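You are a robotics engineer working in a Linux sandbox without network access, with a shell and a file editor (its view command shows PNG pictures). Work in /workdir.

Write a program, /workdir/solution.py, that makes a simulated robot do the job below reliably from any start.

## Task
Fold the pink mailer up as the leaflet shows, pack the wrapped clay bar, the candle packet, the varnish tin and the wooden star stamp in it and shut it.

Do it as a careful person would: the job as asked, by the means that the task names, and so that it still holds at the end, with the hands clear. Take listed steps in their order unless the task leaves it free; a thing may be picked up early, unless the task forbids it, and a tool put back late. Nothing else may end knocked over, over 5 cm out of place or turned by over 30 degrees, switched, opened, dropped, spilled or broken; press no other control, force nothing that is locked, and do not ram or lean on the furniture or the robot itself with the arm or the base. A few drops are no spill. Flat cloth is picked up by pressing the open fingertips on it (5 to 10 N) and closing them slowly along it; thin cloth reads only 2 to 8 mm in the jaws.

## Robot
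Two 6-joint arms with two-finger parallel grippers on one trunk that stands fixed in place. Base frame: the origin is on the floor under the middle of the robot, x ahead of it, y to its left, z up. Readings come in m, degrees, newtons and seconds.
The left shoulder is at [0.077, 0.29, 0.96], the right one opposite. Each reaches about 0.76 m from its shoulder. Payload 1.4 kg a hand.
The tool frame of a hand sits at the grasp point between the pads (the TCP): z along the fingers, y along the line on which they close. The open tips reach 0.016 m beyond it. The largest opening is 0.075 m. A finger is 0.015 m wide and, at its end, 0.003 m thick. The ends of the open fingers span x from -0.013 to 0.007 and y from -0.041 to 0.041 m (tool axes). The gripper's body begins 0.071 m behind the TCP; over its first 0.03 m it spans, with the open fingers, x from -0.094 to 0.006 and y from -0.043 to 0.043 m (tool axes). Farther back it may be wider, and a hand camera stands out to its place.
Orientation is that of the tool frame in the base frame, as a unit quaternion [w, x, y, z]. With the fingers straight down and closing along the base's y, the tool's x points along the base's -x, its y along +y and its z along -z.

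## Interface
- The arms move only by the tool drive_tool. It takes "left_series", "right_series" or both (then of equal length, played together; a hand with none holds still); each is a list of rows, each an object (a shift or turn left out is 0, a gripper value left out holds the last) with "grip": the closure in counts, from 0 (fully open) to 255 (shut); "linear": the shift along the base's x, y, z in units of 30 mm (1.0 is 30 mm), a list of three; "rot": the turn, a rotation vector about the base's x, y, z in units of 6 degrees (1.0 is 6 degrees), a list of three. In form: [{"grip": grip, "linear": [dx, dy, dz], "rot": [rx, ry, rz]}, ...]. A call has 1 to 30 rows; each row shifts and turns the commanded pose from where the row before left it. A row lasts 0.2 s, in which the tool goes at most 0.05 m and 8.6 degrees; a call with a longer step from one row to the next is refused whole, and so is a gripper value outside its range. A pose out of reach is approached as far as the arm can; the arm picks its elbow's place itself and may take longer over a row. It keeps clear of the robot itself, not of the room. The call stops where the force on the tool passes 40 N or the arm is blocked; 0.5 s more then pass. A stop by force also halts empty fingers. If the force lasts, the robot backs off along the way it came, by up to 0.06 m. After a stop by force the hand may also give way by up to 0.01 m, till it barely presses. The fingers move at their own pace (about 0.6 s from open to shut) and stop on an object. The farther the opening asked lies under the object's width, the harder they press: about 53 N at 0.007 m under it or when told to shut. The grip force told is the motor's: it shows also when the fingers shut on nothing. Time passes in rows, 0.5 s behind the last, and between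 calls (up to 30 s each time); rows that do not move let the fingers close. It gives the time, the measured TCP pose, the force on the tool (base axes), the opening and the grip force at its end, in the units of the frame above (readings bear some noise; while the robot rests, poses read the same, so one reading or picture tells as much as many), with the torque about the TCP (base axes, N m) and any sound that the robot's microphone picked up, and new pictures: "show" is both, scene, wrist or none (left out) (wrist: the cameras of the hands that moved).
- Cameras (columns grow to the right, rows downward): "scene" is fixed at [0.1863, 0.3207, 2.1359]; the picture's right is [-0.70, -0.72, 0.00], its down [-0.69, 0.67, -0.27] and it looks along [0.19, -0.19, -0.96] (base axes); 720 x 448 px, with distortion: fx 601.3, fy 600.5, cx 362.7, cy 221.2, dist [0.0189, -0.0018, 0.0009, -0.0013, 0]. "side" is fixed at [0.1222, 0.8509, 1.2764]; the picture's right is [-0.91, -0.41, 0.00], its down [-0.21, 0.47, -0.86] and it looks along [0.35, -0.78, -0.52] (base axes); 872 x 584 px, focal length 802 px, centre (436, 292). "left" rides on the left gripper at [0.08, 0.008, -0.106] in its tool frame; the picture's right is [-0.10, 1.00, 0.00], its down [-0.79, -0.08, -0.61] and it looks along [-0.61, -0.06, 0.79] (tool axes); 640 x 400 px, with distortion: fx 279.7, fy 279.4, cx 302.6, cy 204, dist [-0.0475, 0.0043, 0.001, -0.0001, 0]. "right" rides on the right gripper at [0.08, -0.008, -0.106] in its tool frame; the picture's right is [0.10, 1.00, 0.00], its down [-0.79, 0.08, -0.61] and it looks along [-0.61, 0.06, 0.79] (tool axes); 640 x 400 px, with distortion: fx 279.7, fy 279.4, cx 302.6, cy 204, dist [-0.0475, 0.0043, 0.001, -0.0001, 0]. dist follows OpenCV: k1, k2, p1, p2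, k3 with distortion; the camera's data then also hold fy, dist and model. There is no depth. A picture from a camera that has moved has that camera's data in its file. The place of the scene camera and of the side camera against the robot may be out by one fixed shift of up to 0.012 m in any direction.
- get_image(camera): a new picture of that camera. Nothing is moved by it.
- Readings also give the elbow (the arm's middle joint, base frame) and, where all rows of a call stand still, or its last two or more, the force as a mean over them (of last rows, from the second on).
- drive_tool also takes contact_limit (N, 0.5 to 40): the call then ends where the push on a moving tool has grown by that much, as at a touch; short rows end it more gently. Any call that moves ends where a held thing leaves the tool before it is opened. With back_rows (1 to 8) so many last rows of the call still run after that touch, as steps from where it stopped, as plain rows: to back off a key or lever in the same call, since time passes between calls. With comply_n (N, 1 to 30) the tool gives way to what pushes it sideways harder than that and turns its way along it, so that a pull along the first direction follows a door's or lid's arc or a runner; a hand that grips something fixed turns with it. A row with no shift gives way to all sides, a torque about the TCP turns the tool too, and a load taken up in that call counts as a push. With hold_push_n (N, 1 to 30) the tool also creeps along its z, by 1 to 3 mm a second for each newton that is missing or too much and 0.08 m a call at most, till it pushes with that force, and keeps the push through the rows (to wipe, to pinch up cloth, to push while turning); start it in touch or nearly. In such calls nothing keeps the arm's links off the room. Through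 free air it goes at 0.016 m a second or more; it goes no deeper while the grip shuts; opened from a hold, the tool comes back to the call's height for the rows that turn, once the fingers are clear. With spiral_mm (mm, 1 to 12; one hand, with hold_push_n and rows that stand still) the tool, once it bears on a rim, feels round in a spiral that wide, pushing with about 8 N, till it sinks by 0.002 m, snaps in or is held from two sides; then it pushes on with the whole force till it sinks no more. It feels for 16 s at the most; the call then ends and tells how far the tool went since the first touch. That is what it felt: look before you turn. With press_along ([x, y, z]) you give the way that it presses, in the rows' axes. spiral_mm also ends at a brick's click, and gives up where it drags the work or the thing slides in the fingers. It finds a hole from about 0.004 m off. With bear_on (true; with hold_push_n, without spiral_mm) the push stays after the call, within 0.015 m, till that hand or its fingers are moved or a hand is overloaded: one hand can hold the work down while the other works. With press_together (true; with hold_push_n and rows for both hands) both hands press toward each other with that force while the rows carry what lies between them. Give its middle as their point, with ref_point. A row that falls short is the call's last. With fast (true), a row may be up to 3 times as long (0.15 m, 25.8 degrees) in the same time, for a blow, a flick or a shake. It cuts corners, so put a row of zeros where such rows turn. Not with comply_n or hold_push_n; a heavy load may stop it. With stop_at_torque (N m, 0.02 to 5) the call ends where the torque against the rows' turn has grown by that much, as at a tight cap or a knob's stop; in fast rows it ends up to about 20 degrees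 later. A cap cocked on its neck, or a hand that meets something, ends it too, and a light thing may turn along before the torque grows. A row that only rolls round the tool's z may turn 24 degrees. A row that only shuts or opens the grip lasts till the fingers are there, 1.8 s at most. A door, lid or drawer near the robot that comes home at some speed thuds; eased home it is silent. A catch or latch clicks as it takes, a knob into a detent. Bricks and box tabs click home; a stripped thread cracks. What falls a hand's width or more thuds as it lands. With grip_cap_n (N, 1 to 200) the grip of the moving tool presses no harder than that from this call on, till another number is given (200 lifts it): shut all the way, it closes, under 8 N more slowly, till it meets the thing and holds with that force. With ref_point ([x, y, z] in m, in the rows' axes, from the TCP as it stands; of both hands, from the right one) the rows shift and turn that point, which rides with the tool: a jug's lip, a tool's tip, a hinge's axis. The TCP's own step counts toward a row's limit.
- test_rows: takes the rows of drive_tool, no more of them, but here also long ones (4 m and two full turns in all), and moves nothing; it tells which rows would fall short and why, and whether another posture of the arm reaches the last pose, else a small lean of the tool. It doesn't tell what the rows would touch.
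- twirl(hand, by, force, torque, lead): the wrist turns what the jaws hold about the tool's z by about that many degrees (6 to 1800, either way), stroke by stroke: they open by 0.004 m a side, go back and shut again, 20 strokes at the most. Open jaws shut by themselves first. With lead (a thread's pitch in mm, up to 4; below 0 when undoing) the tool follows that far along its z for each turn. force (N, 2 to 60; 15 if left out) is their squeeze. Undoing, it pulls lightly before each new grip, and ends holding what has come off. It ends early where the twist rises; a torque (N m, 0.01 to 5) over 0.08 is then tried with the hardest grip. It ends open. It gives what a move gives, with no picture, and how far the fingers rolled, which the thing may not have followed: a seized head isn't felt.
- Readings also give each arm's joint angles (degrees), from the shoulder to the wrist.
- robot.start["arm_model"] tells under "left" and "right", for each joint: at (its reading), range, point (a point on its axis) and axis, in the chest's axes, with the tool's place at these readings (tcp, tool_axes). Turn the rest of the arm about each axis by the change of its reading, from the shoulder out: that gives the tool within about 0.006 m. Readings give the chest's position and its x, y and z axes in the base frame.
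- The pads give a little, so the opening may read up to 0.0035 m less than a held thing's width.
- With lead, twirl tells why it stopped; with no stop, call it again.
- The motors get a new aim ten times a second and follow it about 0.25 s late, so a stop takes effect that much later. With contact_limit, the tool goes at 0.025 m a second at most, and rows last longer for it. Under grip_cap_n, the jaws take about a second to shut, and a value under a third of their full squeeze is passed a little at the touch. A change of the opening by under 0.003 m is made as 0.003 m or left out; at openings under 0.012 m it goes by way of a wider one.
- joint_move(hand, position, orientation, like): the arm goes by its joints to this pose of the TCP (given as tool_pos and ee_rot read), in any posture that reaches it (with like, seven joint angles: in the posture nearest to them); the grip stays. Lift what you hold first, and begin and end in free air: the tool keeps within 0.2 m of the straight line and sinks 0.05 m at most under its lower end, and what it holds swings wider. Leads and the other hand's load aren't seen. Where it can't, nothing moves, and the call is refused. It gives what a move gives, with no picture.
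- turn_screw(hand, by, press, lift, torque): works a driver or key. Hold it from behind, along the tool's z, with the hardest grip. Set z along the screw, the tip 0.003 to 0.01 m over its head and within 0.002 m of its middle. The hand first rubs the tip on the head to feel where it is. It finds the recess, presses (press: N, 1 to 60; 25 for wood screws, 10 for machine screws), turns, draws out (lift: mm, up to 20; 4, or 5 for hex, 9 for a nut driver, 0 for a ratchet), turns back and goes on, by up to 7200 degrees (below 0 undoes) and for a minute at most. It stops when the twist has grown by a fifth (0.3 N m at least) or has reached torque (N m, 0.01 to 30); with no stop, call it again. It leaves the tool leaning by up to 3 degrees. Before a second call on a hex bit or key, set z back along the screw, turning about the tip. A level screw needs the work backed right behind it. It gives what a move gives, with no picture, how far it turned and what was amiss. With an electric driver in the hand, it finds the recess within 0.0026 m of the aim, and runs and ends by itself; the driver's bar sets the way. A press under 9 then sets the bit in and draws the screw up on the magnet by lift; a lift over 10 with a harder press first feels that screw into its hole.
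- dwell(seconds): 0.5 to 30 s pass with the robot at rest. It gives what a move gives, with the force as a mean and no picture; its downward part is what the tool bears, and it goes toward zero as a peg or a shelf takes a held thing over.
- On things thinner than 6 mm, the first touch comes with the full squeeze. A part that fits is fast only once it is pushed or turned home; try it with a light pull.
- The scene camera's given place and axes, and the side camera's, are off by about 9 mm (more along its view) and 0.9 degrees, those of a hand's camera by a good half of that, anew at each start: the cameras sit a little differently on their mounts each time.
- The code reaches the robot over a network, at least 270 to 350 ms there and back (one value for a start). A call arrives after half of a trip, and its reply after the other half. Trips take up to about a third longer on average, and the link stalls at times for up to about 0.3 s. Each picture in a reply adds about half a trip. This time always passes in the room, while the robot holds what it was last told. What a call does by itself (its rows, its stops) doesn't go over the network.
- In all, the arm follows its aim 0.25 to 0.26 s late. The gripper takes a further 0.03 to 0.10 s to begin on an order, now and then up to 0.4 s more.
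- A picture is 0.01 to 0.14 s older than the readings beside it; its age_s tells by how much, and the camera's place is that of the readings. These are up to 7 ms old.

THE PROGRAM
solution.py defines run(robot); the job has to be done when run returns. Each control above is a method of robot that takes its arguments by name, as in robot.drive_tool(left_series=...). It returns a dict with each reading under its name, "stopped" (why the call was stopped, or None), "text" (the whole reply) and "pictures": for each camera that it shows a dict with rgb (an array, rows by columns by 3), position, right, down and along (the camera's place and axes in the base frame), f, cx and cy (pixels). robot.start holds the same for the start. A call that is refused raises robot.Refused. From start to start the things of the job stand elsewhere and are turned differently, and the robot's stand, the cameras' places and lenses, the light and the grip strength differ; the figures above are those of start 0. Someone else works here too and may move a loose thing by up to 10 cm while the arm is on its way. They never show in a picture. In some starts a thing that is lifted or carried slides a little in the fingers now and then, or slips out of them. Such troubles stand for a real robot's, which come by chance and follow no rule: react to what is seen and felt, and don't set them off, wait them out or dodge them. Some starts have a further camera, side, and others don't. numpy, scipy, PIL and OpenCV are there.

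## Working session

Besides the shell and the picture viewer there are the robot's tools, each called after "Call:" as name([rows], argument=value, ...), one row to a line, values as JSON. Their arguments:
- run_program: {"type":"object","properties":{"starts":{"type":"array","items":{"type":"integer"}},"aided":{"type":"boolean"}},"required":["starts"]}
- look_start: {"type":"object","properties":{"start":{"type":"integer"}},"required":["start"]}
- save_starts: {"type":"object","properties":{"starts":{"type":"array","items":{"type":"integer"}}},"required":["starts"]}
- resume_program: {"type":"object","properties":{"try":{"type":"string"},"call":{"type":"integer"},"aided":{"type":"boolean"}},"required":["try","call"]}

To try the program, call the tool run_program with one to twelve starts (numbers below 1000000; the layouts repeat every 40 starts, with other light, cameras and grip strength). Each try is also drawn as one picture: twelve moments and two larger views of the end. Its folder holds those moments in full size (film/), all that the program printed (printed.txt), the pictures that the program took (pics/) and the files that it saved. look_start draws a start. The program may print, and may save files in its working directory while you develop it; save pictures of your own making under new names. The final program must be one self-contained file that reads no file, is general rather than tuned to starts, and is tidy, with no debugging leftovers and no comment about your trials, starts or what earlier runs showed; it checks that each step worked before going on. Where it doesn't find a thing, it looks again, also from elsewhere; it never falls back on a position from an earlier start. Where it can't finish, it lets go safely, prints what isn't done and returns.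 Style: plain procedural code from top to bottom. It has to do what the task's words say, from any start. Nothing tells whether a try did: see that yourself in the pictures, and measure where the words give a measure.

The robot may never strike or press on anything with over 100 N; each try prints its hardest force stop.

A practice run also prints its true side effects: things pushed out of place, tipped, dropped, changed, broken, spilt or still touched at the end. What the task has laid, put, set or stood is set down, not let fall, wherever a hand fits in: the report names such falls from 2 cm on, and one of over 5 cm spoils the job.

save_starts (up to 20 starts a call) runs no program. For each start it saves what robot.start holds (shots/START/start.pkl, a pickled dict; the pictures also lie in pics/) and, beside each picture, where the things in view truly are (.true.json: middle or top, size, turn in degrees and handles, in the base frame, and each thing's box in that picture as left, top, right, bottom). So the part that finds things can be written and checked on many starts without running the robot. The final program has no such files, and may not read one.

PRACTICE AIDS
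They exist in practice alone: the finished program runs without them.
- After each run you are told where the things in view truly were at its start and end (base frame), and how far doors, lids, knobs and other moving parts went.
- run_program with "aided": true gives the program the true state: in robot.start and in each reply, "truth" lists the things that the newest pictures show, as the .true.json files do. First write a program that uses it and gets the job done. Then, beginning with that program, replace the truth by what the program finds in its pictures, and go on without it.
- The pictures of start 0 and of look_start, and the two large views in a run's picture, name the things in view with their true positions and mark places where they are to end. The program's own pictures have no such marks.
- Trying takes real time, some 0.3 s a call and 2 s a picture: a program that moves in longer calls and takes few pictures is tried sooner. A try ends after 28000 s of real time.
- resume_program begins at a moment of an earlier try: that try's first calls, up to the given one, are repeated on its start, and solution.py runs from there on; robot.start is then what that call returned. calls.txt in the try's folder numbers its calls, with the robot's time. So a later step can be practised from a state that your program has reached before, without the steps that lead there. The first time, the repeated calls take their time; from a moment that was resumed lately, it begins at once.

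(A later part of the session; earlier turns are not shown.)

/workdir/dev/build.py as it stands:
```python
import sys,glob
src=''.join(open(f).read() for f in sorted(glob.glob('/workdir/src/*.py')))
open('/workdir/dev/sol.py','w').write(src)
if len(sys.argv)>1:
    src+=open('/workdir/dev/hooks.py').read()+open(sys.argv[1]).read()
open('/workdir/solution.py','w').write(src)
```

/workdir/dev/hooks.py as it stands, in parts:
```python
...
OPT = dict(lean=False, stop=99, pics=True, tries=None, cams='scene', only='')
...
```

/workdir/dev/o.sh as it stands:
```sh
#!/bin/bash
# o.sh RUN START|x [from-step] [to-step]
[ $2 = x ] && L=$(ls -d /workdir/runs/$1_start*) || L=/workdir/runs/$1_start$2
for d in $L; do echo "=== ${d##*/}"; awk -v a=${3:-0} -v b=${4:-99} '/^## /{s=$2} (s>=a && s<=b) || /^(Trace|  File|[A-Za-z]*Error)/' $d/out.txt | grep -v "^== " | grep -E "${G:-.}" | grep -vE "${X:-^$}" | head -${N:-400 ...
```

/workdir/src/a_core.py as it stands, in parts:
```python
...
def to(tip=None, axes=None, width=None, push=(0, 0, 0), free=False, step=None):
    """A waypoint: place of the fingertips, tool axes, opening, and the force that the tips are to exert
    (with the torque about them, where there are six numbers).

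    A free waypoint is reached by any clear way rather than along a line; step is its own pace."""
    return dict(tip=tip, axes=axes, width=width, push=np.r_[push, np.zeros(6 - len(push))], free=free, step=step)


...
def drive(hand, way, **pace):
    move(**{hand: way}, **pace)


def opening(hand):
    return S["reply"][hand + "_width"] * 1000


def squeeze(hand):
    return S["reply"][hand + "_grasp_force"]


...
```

```bash
cd /workdir; ls runs | tail -30 | tr '\n' ' '; G="light|firm |slack" dev/o.sh 088 x 9 10 | cut -c1-110; f=$(ls runs/088_*/solution.py | head -1); sed -n '/^def slacken/,/^def clamp_ears/p' $f
```

```text
083_start7 083_start8 084_start15 085_start15 086_start3 087_start34 088_start1 088_start10 088_start12 088_start16 088_start18 088_start2 088_start21 088_start24 088_start3 088_start34 088_start8 088_start9 089_start42 089_start43 089_start49 089_start52 089_start57 089_start58 089_start64 089_start67 089_start69 089_start72 089_start74 089_start78 === 088_start1
[412] light g54.6 |r [90 15 24] e[-1 -2 -2] F[-1 3 -4] w1.9 | dM[0 0 0] F=88 LFE=89 LBE=81 LO=47 RFE=91 RBE=92
[416] light g13.2 |r [91 14 24] e[1 -3 -3] F[-1 3 -3] w2.6 | dM[0 0 0] F=88 LFE=89 LBE=81 LO=47 RFE=91 RBE=91 
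[421] firm 8 g54.9 |r [89 6 5] e[-1 -1 1] F[0 3 -18] w2.2 | dM[0 -1 0] F=88 LFE=89 LBE=81 LO=47 RFE=92 RBE=92 
[441] slack 0.0 8 g9.4 |l [-89 4 27] e[2 5 6] F[0 0 -1] w9.1 | 
[484] slack 0.0 8 g9.0 |r [89 2 27] e[-2 3 6] F[0 1 -2] w9.1 | 
=== 088_start10
[317] light g60.0 |r [90 16 25] e[-1 0 -1] F[0 0 0] w1.9 | dM[1 -1 0] F=88 LFE=95 LBE=78 LO=38 RFE=89 RBE=90 R
[321] light g14.4 |r [89 17 26] e[-1 0 -1] F[0 0 1] w2.5 | dM[1 -2 0] F=88 LFE=95 LBE=78 LO=38 RFE=90 RBE=90 R
[327] firm 12 g60.3 |r [89 8 8] e[-1 2 4] F[0 2 -18] w2.1 | dM[1 -2 0] F=88 LFE=95 LBE=81 LO=37 RFE=91 RBE=91 
[347] slack 0.0 8 g9.2 |l [-88 0 26] e[2 1 6] F[0 1 -2] w9.3 | 
[387] slack 0.0 8 g9.6 |r [87 4 26] e[-3 5 5] F[0 1 -3] w9.2 | 
=== 088_start12
=== 088_start16
[330] light g9.0 |l [-91 14 25] e[0 -3 -1] F[1 3 -5] w2.7 | dM[1 -2 1] F=88 LFE=91 LBE=91 LO=44 RFE=91 RBE=84 
[338] firm 20 g59.0 |l [-91 7 8] e[-1 0 5] F[0 1 -16] w2.3 | dM[0 -2 1] F=88 LFE=92 LBE=92 LO=44 RFE=91 RBE=84
[358] slack 0.0 8 g42.2 |r [89 2 25] e[-1 2 4] F[0 0 -1] w8.7 | 
[359] slack 8.8 200 g59.2 |r [89 1 24] e[-2 1 3] F[0 0 0] w8.7 | 
[360] slack 9.2 200 g59.2 |r [89 1 24] e[-2 1 3] F[0 0 0] w8.7 | 
 at lock_side:1844>squeeze_home:1796>slacken:1740
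[389] light g9.3 |l [-89 17 27] e[0 0 -1] F[0 -1 2] w2.7 | dM[1 4 2] t1 F=89 LFE=91 LBE=91 LO=35 RFE=90 RO=90 
[398] light g14.0 |l [-90 16 25] e[2 -2 -4] F[0 1 -1] w2.7 | dM[0 4 2] F=88 LFE=91 LBE=91 LO=33 RFE=90 RO=90 R
[405] firm 16 g58.5 |l [-90 14 8] e[0 7 4] F[0 0 -17] w2.3 | dM[0 3 2] F=88 LFE=93 LBE=92 LO=33 RFE=90 RO=90 R
[425] slack 0.0 8 g10.3 |r [91 -3 17] e[0 -2 -3] F[0 0 1] w9.1 | 
[477] slack 0.0 8 g10.3 |l [-89 3 27] e[1 3 6] F[1 1 -4] w9.1 | 
=== 088_start18
[314] light g9.5 |r [90 17 26] e[-1 1 1] F[-1 2 -3] w2.7 | dM[0 -1 0] F=88 LFE=94 LBE=81 LO=41 RFE=91 RBE=92 R
[318] firm 5 g9.4 |r [90 5 5] e[0 -2 1] F[0 0 -13] w2.9 | dM[0 -1 0] F=88 LFE=94 LBE=84 LO=41 RFE=91 RBE=91 RO
[322] light g33.7 |r [89 15 28] e[-4 -3 -2] F[0 2 -1] w0.5 | dM[-1 0 1] F=88 B=55 LFE=94 LO=41 RFE=93 RBE=82 R
[352] light g3.0 |r [90 16 26] e[-1 0 1] F[0 2 -4] w1.6 | dM[1 -1 0] F=89 B=57 LFE=94 LO=40 RFE=89 RBE=67 RO=4
[356] light g36.3 |r [90 17 28] e[0 0 -1] F[-1 1 -2] w0.5 | dM[1 -1 0] F=89 B=57 LFE=94 LO=40 RFE=90 RBE=67 RO
[387] light g2.0 |r [89 16 26] e[-2 1 1] F[-1 3 -4] w1.6 | dM[1 0 0] F=89 B=58 LFE=94 LO=40 RFE=90 RBE=65 RO=4
[391] light g37.8 |r [88 17 28] e[-2 1 0] F[0 2 -3] w0.5 | dM[1 0 0] F=89 B=58 LFE=94 LO=40 RFE=90 RBE=65 RO=4
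[421] light g2.3 |r [89 17 26] e[-1 1 0] F[0 1 -2] w1.4 | dM[1 0 0] F=89 B=59 LFE=94 LO=40 RFE=90 RBE=64 RO=40
=== 088_start2
[324] light g9.4 |l [-90 15 26] e[0 -2 -1] F[1 3 -4] w2.5 | dM[0 -2 0] F=88 LFE=91 LBE=91 LO=43 RFE=93 RBE=81 
[329] firm 8 g11.2 |l [-91 5 7] e[-1 -2 3] F[0 2 -17] w2.8 | dM[0 -2 0] F=88 LFE=91 LBE=91 LO=43 RFE=93 RBE=82
[333] light g33.5 |l [-90 14 25] e[2 -5 -2] F[0 3 -4] w0.9 | dM[1 -1 0] F=88 B=57 LFE=92 LBE=82 LO=40 RFE=93 R
[364] light g1.6 |l [-90 15 24] e[-1 -3 -3] F[1 2 -2] w1.9 | dM[-2 -1 0] F=88 B=60 LFE=89 LBE=74 LO=40 RFE=93 
[368] light g52.9 |l [-91 15 23] e[0 -1 -3] F[0 1 -2] w0.9 | dM[-2 -1 0] F=88 LFE=88 LBE=71 LO=40 RFE=93 RBE=8
[399] light g1.4 |l [-90 15 25] e[0 -1 -1] F[0 2 -3] w1.9 | dM[-1 0 0] F=88 B=60 LFE=91 LBE=71 LO=36 RFE=93 RO
[403] light g58.5 |l [-89 16 25] e[0 -1 -3] F[0 2 -2] w0.6 | dM[-1 0 0] F=89 B=60 LFE=91 LBE=71 LO=36 RFE=93 R
[438] light g3.2 |l [-90 16 26] e[1 -1 -1] F[0 3 -5] w1.5 | dM[0 0 0] F=88 B=60 LFE=92 LBE=65 LO=36 RFE=93 RO=
=== 088_start21
[358] light g59.8 |r [90 16 26] e[0 1 3] F[0 0 0] w2.0 | dM[-1 0 0] F=88 LFE=93 LBE=83 LO=42 RFE=90 RBE=90 RO=
[362] light g14.2 |r [90 16 25] e[0 0 1] F[0 0 1] w2.5 | dM[-1 0 0] F=88 LFE=93 LBE=83 LO=42 RFE=90 RBE=90 RO=
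[368] firm 12 g60.1 |r [91 7 7] e[1 0 3] F[0 2 -17] w2.1 | dM[-1 0 0] F=88 LFE=93 LBE=83 LO=42 RFE=91 RBE=91 R
[388] slack 0.0 8 g9.8 |l [-88 3 28] e[2 4 8] F[0 1 -3] w9.2 | 
[430] slack 0.0 8 g10.0 |r [89 2 27] e[-2 3 6] F[0 0 -1] w9.2 | 
=== 088_start24
=== 088_start3
[322] light g7.6 |r [89 16 27] e[-2 0 1] F[-1 5 -7] w2.9 | dM[0 -2 0] F=88 B=72 LFE=94 LO=40 RFE=93 RBE=93 RO=
[326] firm 5 g8.3 |r [91 5 6] e[1 -1 2] F[0 2 -17] w2.9 | dM[0 -3 0] F=88 LFE=94 LBE=86 LO=38 RFE=91 RBE=91 RO
[330] light g12.8 |r [90 18 28] e[-3 0 -3] F[0 1 0] w2.6 | dM[0 -2 0] F=88 B=58 LFE=94 LO=38 RFE=92 RBE=92 RO=
[335] firm 8 g53.2 |r [89 5 7] e[-1 -2 3] F[0 4 -19] w2.2 | dM[1 -2 0] F=88 LFE=94 LBE=77 LO=38 RFE=93 RBE=93 
[355] slack 0.0 8 g11.3 |l [-88 2 26] e[3 2 5] F[0 1 -2] w9.0 | 
[398] light g53.4 |r [89 15 25] e[-1 0 0] F[0 2 -2] w2.0 | dM[1 -1 -1] F=89 LFE=89 LO=50 LT=41 LI=69 RFE=90 RB
[402] light g12.9 |r [89 16 28] e[0 0 0] F[-1 2 -1] w2.6 | dM[2 -1 -1] F=89 LFE=89 LO=50 LT=41 LI=69 RFE=90 RB
[408] firm 12 g53.7 |r [90 6 7] e[-1 0 3] F[0 3 -18] w2.2 | dM[2 -1 -1] F=89 LFE=89 LBE=86 LO=49 LI=69 RFE=91 
[428] slack 0.0 8 g11.5 |l [-89 -1 19] e[1 -1 -2] F[0 0 0] w8.8 | 
[471] light g7.9 |r [90 16 25] e[-1 1 0] F[0 3 -5] w2.7 | dM[0 -2 0] F=88 LFE=89 LO=51 LT=41 LI=69 RFE=92 RBE=
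[475] firm 5 g53.5 |r [90 6 6] e[0 -1 3] F[0 3 -17] w2.2 | dM[0 -2 -1] F=89 LFE=89 LO=48 LT=41 LI=69 RFE=91 RB
[495] slack 0.0 8 g11.1 |l [-89 -1 20] e[1 -1 -1] F[0 0 0] w8.8 | 
[537] light g8.0 |r [90 16 26] e[-1 0 0] F[-1 4 -6] w2.7 | dM[0 -2 0] F=88 LFE=89 LO=51 LT=41 LI=69 RFE=92 RBE
[541] firm 5 g53.5 |r [90 6 7] e[0 -1 3] F[0 2 -17] w2.2 | dM[1 -2 0] F=89 LFE=89 LBE=85 LO=48 LI=69 RFE=91 RB
[561] slack 0.0 8 g12.2 |l [-90 0 19] e[0 0 -2] F[0 0 0] w8.8 | 
=== 088_start34
=== 088_start8
[326] light g56.0 |l [-90 16 26] e[0 -1 1] F[1 2 -3] w2.0 | dM[1 -2 0] F=88 LFE=91 LBE=91 LO=44 RFE=93 RBE=81 
[330] light g14.0 |l [-89 17 26] e[0 0 0] F[0 0 0] w2.3 | dM[1 -2 0] F=88 B=70 LFE=91 LBE=91 LO=44 RFE=93 RO=4
[335] firm 8 g56.6 |l [-91 7 7] e[0 1 3] F[1 2 -18] w2.3 | dM[1 -2 0] F=88 LFE=91 LBE=91 LO=44 RFE=93 RBE=82 R
[384] light g56.1 |l [-91 15 25] e[0 -2 -4] F[0 2 -2] w2.0 | dM[0 -1 1] F=88 LFE=89 LBE=89 LO=36 RFE=87 RO=50 
[388] light g13.0 |l [-90 16 25] e[1 -1 -2] F[0 1 -2] w2.3 | dM[0 -1 1] F=88 LFE=90 LBE=90 LO=36 RFE=87 RO=50 
[392] firm 5 g56.0 |l [-89 6 7] e[1 -1 3] F[1 4 -19] w2.3 | dM[0 -1 1] F=89 LFE=92 LBE=92 LO=36 RFE=87 RO=50 R
[412] slack 0.0 8 g9.7 |r [89 1 22] e[-1 1 1] F[0 1 -1] w9.0 | 
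[453] slack 0.0 8 g8.9 |l [-88 3 29] e[2 3 8] F[0 1 -4] w9.4 | 
=== 088_start9
def slacken(hand):
    """Ease a firm grip to a light one, in which the card can slide."""
    firm = opening(hand)
    for width, cap in ((0, 8), (firm + 0.1, 200), (firm + 0.5, 200)):
        drive(hand, to(width=width), rest=8, grip_cap_n=cap)
        rep(f'slack {width:.1f} {cap} g{squeeze(hand)}', hand)
        if squeeze(hand) < 18:
            return width
    raise Setback("the " + hand + " grip does not ease")


def clamp_ears(hand):
```

```bash
cd /workdir; grep -h "^== " runs/089_start67/out.txt | tail -3; grep -h "^== " runs/089_start57/out.txt | sed -n '9,11p'; cat > dev/e4.py <<'EOF'
OPT.update(lean=False, tries=0, cams='scene', only='')
def grip_lightly(hand, force):
    def st(): return f"g{squeeze(hand):.1f}/w{opening(hand):.1f}"
    wide = 20 if force == 10 else 12
    def direct(cap, rest):
        drive(hand, to(width=wide), rest=3, grip_cap_n=200)
        drive(hand, to(width=0), rest=rest, grip_cap_n=cap)
        o = st()
        drive(hand, to(), rest=4)
        print('direct', cap, rest, o, st())
    def eased(cap, rest=8):
        drive(hand, to(width=0), rest=4, grip_cap_n=200)
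        o = st()
        drive(hand, to(), rest=rest, grip_cap_n=cap)
        o += ' ' + st()
        drive(hand, to(), rest=4)
        print('eased', cap, rest, o, st())
    if force == 10:
        for cap, rest in ((10, 10), (11, 12), (10, 20), (14, 12), (6, 14), (10, 10)): direct(cap, rest)
    for cap in (force, force, 12, 16, 20, 5, force, 3, force): eased(cap)
    for cap in (10, 20, 10, 30, 10, 4, 10):
        drive(hand, to(), rest=8, grip_cap_n=cap); print('change', cap, st())
    for cap in (force, force):
        drive(hand, to(width=0), rest=4, grip_cap_n=200)
        o = st()
        drive(hand, to(), rest=0, grip_cap_n=cap)
        for _ in range(5):
            o += ' ' + st(); drive(hand, to())
        print('series', o)
    raise SystemExit
EOF
python3 dev/build.py dev/e4.py
```

```text
== 07 call 206 clock 428 cpu 41
== 08 call 256 clock 531 cpu 44
== 09 call 297 clock 615 cpu 47
== 09 call 330 clock 690 cpu 49
== 10 call 384 clock 798 cpu 52
== 11 call 431 clock 897 cpu 54
```

Call:
resume_program(try="089_start67", call=297, aided=true)

```text
start 67: the program ran to its end; ended at 768 s after 74 calls; force stops 0; side effects: kit box front is still touched; kit box left front ear is still touched; kit box left back ear is still touched; picture: runs/090_start67/film.png
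truly, at the start (base frame, m): pink mailer middle [0.395, -0.177, 0.741], turned -56.0 degrees; wrapped clay bar middle [0.448, 0.209, 0.749], turned -82.0 degrees; pink mailer inside top [0.399, -0.174, 0.743], turned -56.0 degrees; candle packet middle [0.365, 0.207, 0.749], turned 179.0 degrees; varnish tin middle [0.542, -0.438, 0.749], turned 87.0 degrees; wooden star stamp middle [0.317, -0.491, 0.749], turned -43.0 degrees; pink mailer right front ear middle [0.39, -0.319, 0.741], turned to -0.0 degrees (shut 90.0, open 0.0); pink mailer left inner wall middle [0.29, -0.021, 0.741], turned to 0.0 degrees (shut 90.0, open 0.0); pink mailer left wall top middle [0.308, -0.047, 0.741], turned to 0.0 degrees (shut 90.0, open 0.0); pink mailer front wall middle [0.324, -0.225, 0.741], turned to 0.0 degrees (shut 90.0, open 0.0); pink mailer left outer wall middle [0.326, -0.075, 0.741], turned to -0.0 degrees (shut 90.0, open 0.0); pink mailer right outer wall middle [0.464, -0.278, 0.741], turned to -0.0 degrees (shut 90.0, open 0.0); pink mailer right wall top middle [0.483, -0.306, 0.741], turned to 0.0 degrees (shut 90.0, open 0.0); pink mailer right inner wall middle [0.501, -0.332, 0.741], turned to 0.0 degrees (shut 90.0, open 0.0); pink mailer left front ear middle [0.261, -0.129, 0.741], turned to -0.0 degrees (shut 90.0, open 0.0); pink mailer left back ear middle [0.401, -0.034, 0.741], turned to 0.0 degrees (shut 90.0, open 0.0)
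truly, at the end (base frame, m): pink mailer middle [0.439, 0.006, 0.741], turned -88.0 degrees; wrapped clay bar middle [0.422, 0.391, 0.749], turned 58.0 degrees; pink mailer inside top [0.443, 0.006, 0.743], turned -88.0 degrees; candle packet middle [0.319, 0.369, 0.749], turned -121.0 degrees; varnish tin middle [0.542, -0.438, 0.749], turned 87.0 degrees; wooden star stamp middle [0.317, -0.491, 0.749], turned -43.0 degrees; pink mailer left outer wall middle [0.435, 0.122, 0.761], turned to 40.8 degrees (shut 90.0, open 0.0); pink mailer left front ear middle [0.403, 0.097, 0.77], turned to 86.6 degrees (shut 90.0, open 0.0); pink mailer left back ear middle [0.479, 0.099, 0.777], turned to 86.7 degrees (shut 90.0, open 0.0); pink mailer right front ear middle [0.409, -0.085, 0.77], turned to 89.5 degrees (shut 90.0, open 0.0); pink mailer left wall top middle [0.434, 0.147, 0.782], turned to 1.1 degrees (shut 90.0, open 0.0); pink mailer front wall middle [0.381, 0.004, 0.771], turned to 88.4 degrees (shut 90.0, open 0.0); pink mailer left inner wall middle [0.433, 0.17, 0.804], turned to 1.2 degrees (shut 90.0, open 0.0); pink mailer right outer wall middle [0.443, -0.11, 0.761], turned to 40.1 degrees (shut 90.0, open 0.0); pink mailer right wall top middle [0.443, -0.135, 0.782], turned to 1.0 degrees (shut 90.0, open 0.0); pink mailer right back ear middle [0.486, -0.086, 0.777], turned to 80.8 degrees (shut 90.0, open 0.0)
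truly, parts that move: pink mailer right front ear turns from 90 (shut) to 0 (open) degrees: -0 at the start, -13.2 to 168.6 on the way, 89.5 at the end; pink mailer left inner wall turns from 90 (shut) to 0 (open) degrees: 0 at the start, 0 to 7.3 on the way, 1.2 at the end; pink mailer left wall top turns from 90 (shut) to 0 (open) degrees: 0 at the start, 0 to 8.3 on the way, 1.1 at the end; pink mailer front wall turns from 90 (shut) to 0 (open) degrees: 0 at the start, -0.6 to 141.2 on the way, 88.4 at the end; pink mailer left outer wall turns from 90 (shut) to 0 (open) degrees: -0 at the start, -0 to 84 on the way, 40.8 at the end; pink mailer right outer wall turns from 90 (shut) to 0 (open) degrees: -0 at the start, -0 to 86.4 on the way, 40.1 at the end; pink mailer right wall top turns from 90 (shut) to 0 (open) degrees: 0 at the start, 0 to 9.1 on the way, 1 at the end; pink mailer right inner wall turns from 90 (shut) to 0 (open) degrees: 0 at the start, 0 to 8.2 on the way, 1.2 at the end
```

Call:
resume_program(try="089_start57", call=384, aided=true)

```text
start 57: the program ran to its end; ended at 935 s after 69 calls; force stops 0; side effects: kit box right side is still touched; kit box right inner is still touched; kit box left side is still touched; kit box left inner is still touched; picture: runs/091_start57/film.png
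truly, at the start (base frame, m): pink mailer middle [0.313, -0.055, 0.741], turned -79.0 degrees; wrapped clay bar middle [0.426, 0.222, 0.749], turned -68.0 degrees; pink mailer inside top [0.317, -0.054, 0.743], turned -79.0 degrees; candle packet middle [0.516, 0.188, 0.749], turned -52.0 degrees; varnish tin middle [0.483, -0.236, 0.749], turned 69.0 degrees; wooden star stamp middle [0.417, -0.368, 0.749], turned -144.0 degrees; pink mailer left outer wall middle [0.289, 0.066, 0.741], turned to -0.0 degrees (shut 90.0, open 0.0); pink mailer right outer wall middle [0.337, -0.176, 0.741], turned to -0.0 degrees (shut 90.0, open 0.0); pink mailer right wall top middle [0.343, -0.208, 0.741], turned to 0.0 degrees (shut 90.0, open 0.0); pink mailer left wall top middle [0.283, 0.098, 0.741], turned to 0.0 degrees (shut 90.0, open 0.0); pink mailer right inner wall middle [0.349, -0.239, 0.741], turned to 0.0 degrees (shut 90.0, open 0.0); pink mailer left front ear middle [0.207, 0.041, 0.741], turned to -0.0 degrees (shut 90.0, open 0.0); pink mailer left inner wall middle [0.276, 0.13, 0.741], turned to 0.0 degrees (shut 90.0, open 0.0); pink mailer right back ear middle [0.418, -0.151, 0.741], turned to 0.0 degrees (shut 90.0, open 0.0); pink mailer right front ear middle [0.252, -0.184, 0.741], turned to -0.0 degrees (shut 90.0, open 0.0); pink mailer left back ear middle [0.374, 0.074, 0.741], turned to 0.0 degrees (shut 90.0, open 0.0)
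truly, at the end (base frame, m): pink mailer middle [0.433, -0.004, 0.741], turned -91.0 degrees; wrapped clay bar middle [0.426, 0.375, 0.749], turned 57.0 degrees; pink mailer inside top [0.437, -0.004, 0.743], turned -91.0 degrees; candle packet middle [0.323, 0.354, 0.749], turned 57.0 degrees; varnish tin middle [0.336, -0.425, 0.749], turned 77.0 degrees; wooden star stamp middle [0.417, -0.368, 0.749], turned -144.0 degrees; pink mailer left inner wall middle [0.434, 0.083, 0.773], turned to 105.2 degrees (shut 90.0, open 0.0); pink mailer left outer wall middle [0.435, 0.09, 0.771], turned to 89.8 degrees (shut 90.0, open 0.0); pink mailer right wall top middle [0.431, -0.093, 0.8], turned to 90.4 degrees (shut 90.0, open 0.0); pink mailer right inner wall middle [0.431, -0.09, 0.771], turned to 90.1 degrees (shut 90.0, open 0.0); pink mailer right outer wall middle [0.431, -0.097, 0.771], turned to 90.3 degrees (shut 90.0, open 0.0); pink mailer left wall top middle [0.435, 0.086, 0.801], turned to 75.0 degrees (shut 90.0, open 0.0); pink mailer left front ear middle [0.402, 0.087, 0.77], turned to 89.5 degrees (shut 90.0, open 0.0); pink mailer right front ear middle [0.399, -0.093, 0.77], turned to 89.8 degrees (shut 90.0, open 0.0); pink mailer left back ear middle [0.467, 0.086, 0.771], turned to 89.5 degrees (shut 90.0, open 0.0); pink mailer right back ear middle [0.464, -0.094, 0.771], turned to 89.8 degrees (shut 90.0, open 0.0)
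truly, parts that move: pink mailer left outer wall turns from 90 (shut) to 0 (open) degrees: -0 at the start, -0 to 90.4 on the way, 89.8 at the end; pink mailer right outer wall turns from 90 (shut) to 0 (open) degrees: -0 at the start, -0 to 90.4 on the way, 90.3 at the end; pink mailer right wall top turns from 90 (shut) to 0 (open) degrees: 0 at the start, 0 to 99.2 on the way, 90.4 at the end; pink mailer left wall top turns from 90 (shut) to 0 (open) degrees: 0 at the start, 0 to 99.5 on the way, 75 at the end; pink mailer right inner wall turns from 90 (shut) to 0 (open) degrees: 0 at the start, 0 to 104.1 on the way, 90.1 at the end; pink mailer left front ear turns from 90 (shut) to 0 (open) degrees: -0 at the start, -7.6 to 172 on the way, 89.5 at the end; pink mailer left inner wall turns from 90 (shut) to 0 (open) degrees: 0 at the start, 0 to 107.6 on the way, 105.2 at the end; pink mailer right back ear turns from 90 (shut) to 0 (open) degrees: 0 at the start, -0.8 to 152.1 on the way, 89.8 at the end
```

```bash
cd /workdir; for r in $(ls -d runs/09* | tail -2); do echo $r; grep -E "direct|eased|change|series|Trace|Error|!" $r/out.txt | cut -c1-200; done
```

```text
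runs/090_start67
direct 10 10 g27.1/w2.2 g26.6/w2.2
direct 11 12 g26.3/w2.2 g26.4/w2.2
direct 10 20 g26.6/w2.2 g26.9/w2.2
direct 14 12 g23.6/w2.2 g23.1/w2.2
direct 6 14 g7.9/w2.6 g8.0/w2.6
direct 10 10 g12.6/w2.6 g12.5/w2.6
eased 10 8 g49.6/w2.2 g12.9/w2.6 g12.5/w2.6
eased 10 8 g49.8/w2.2 g12.1/w2.6 g12.4/w2.6
eased 12 8 g50.1/w2.2 g12.8/w2.6 g12.1/w2.6
eased 16 8 g50.4/w2.2 g16.9/w2.6 g17.1/w2.6
eased 20 8 g49.8/w2.2 g21.7/w2.2 g21.8/w2.2
eased 5 8 g49.8/w2.2 g7.7/w2.6 g8.3/w2.6
eased 10 8 g50.6/w2.2 g12.9/w2.6 g12.3/w2.6
eased 3 8 g50.4/w2.2 g6.6/w3.0 g5.9/w3.0
eased 10 8 g49.7/w2.2 g13.1/w2.6 g12.0/w2.6
change 10 g12.7/w2.6
change 20 g18.9/w2.2
change 10 g11.5/w2.6
change 30 g28.2/w2.2
change 10 g11.4/w2.6
change 4 g6.4/w3.0
change 10 g9.3/w2.6
series g50.0/w2.2 g12.7/w2.6 g12.0/w2.6 g12.7/w2.6 g12.4/w2.6 g12.5/w2.6
series g49.9/w2.2 g12.3/w2.6 g12.3/w2.6 g12.7/w2.6 g12.2/w2.6 g12.7/w2.6
runs/091_start57
eased 8 8 g54.1/w8.7 g9.0/w9.2 g9.3/w9.2
eased 8 8 g54.0/w8.7 g8.6/w9.2 g8.7/w9.2
eased 12 8 g54.1/w8.7 g13.5/w9.0 g13.6/w9.0
eased 16 8 g53.9/w8.7 g18.4/w9.0 g18.2/w9.0
eased 20 8 g53.8/w8.7 g23.2/w9.0 g23.6/w9.0
eased 5 8 g54.2/w8.7 g8.9/w9.2 g9.4/w9.2
eased 8 8 g54.1/w8.7 g8.1/w9.2 g9.2/w9.2
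eased 3 8 g54.0/w8.7 g6.9/w9.2 g7.3/w9.2
eased 8 8 g54.1/w8.7 g8.5/w9.2 g9.1/w9.2
change 10 g8.8/w9.2
change 20 g20.2/w9.0
change 10 g11.5/w9.2
change 30 g30.8/w8.7
change 10 g12.4/w9.2
change 4 g6.4/w9.5
change 10 g6.4/w9.5
series g54.7/w8.7 g8.7/w9.2 g8.8/w9.2 g8.9/w9.2 g8.8/w9.2 g9.1/w9.2
series g54.0/w8.7 g8.8/w9.2 g8.9/w9.2 g8.8/w9.2 g9.0/w9.2 g9.3/w9.2
```

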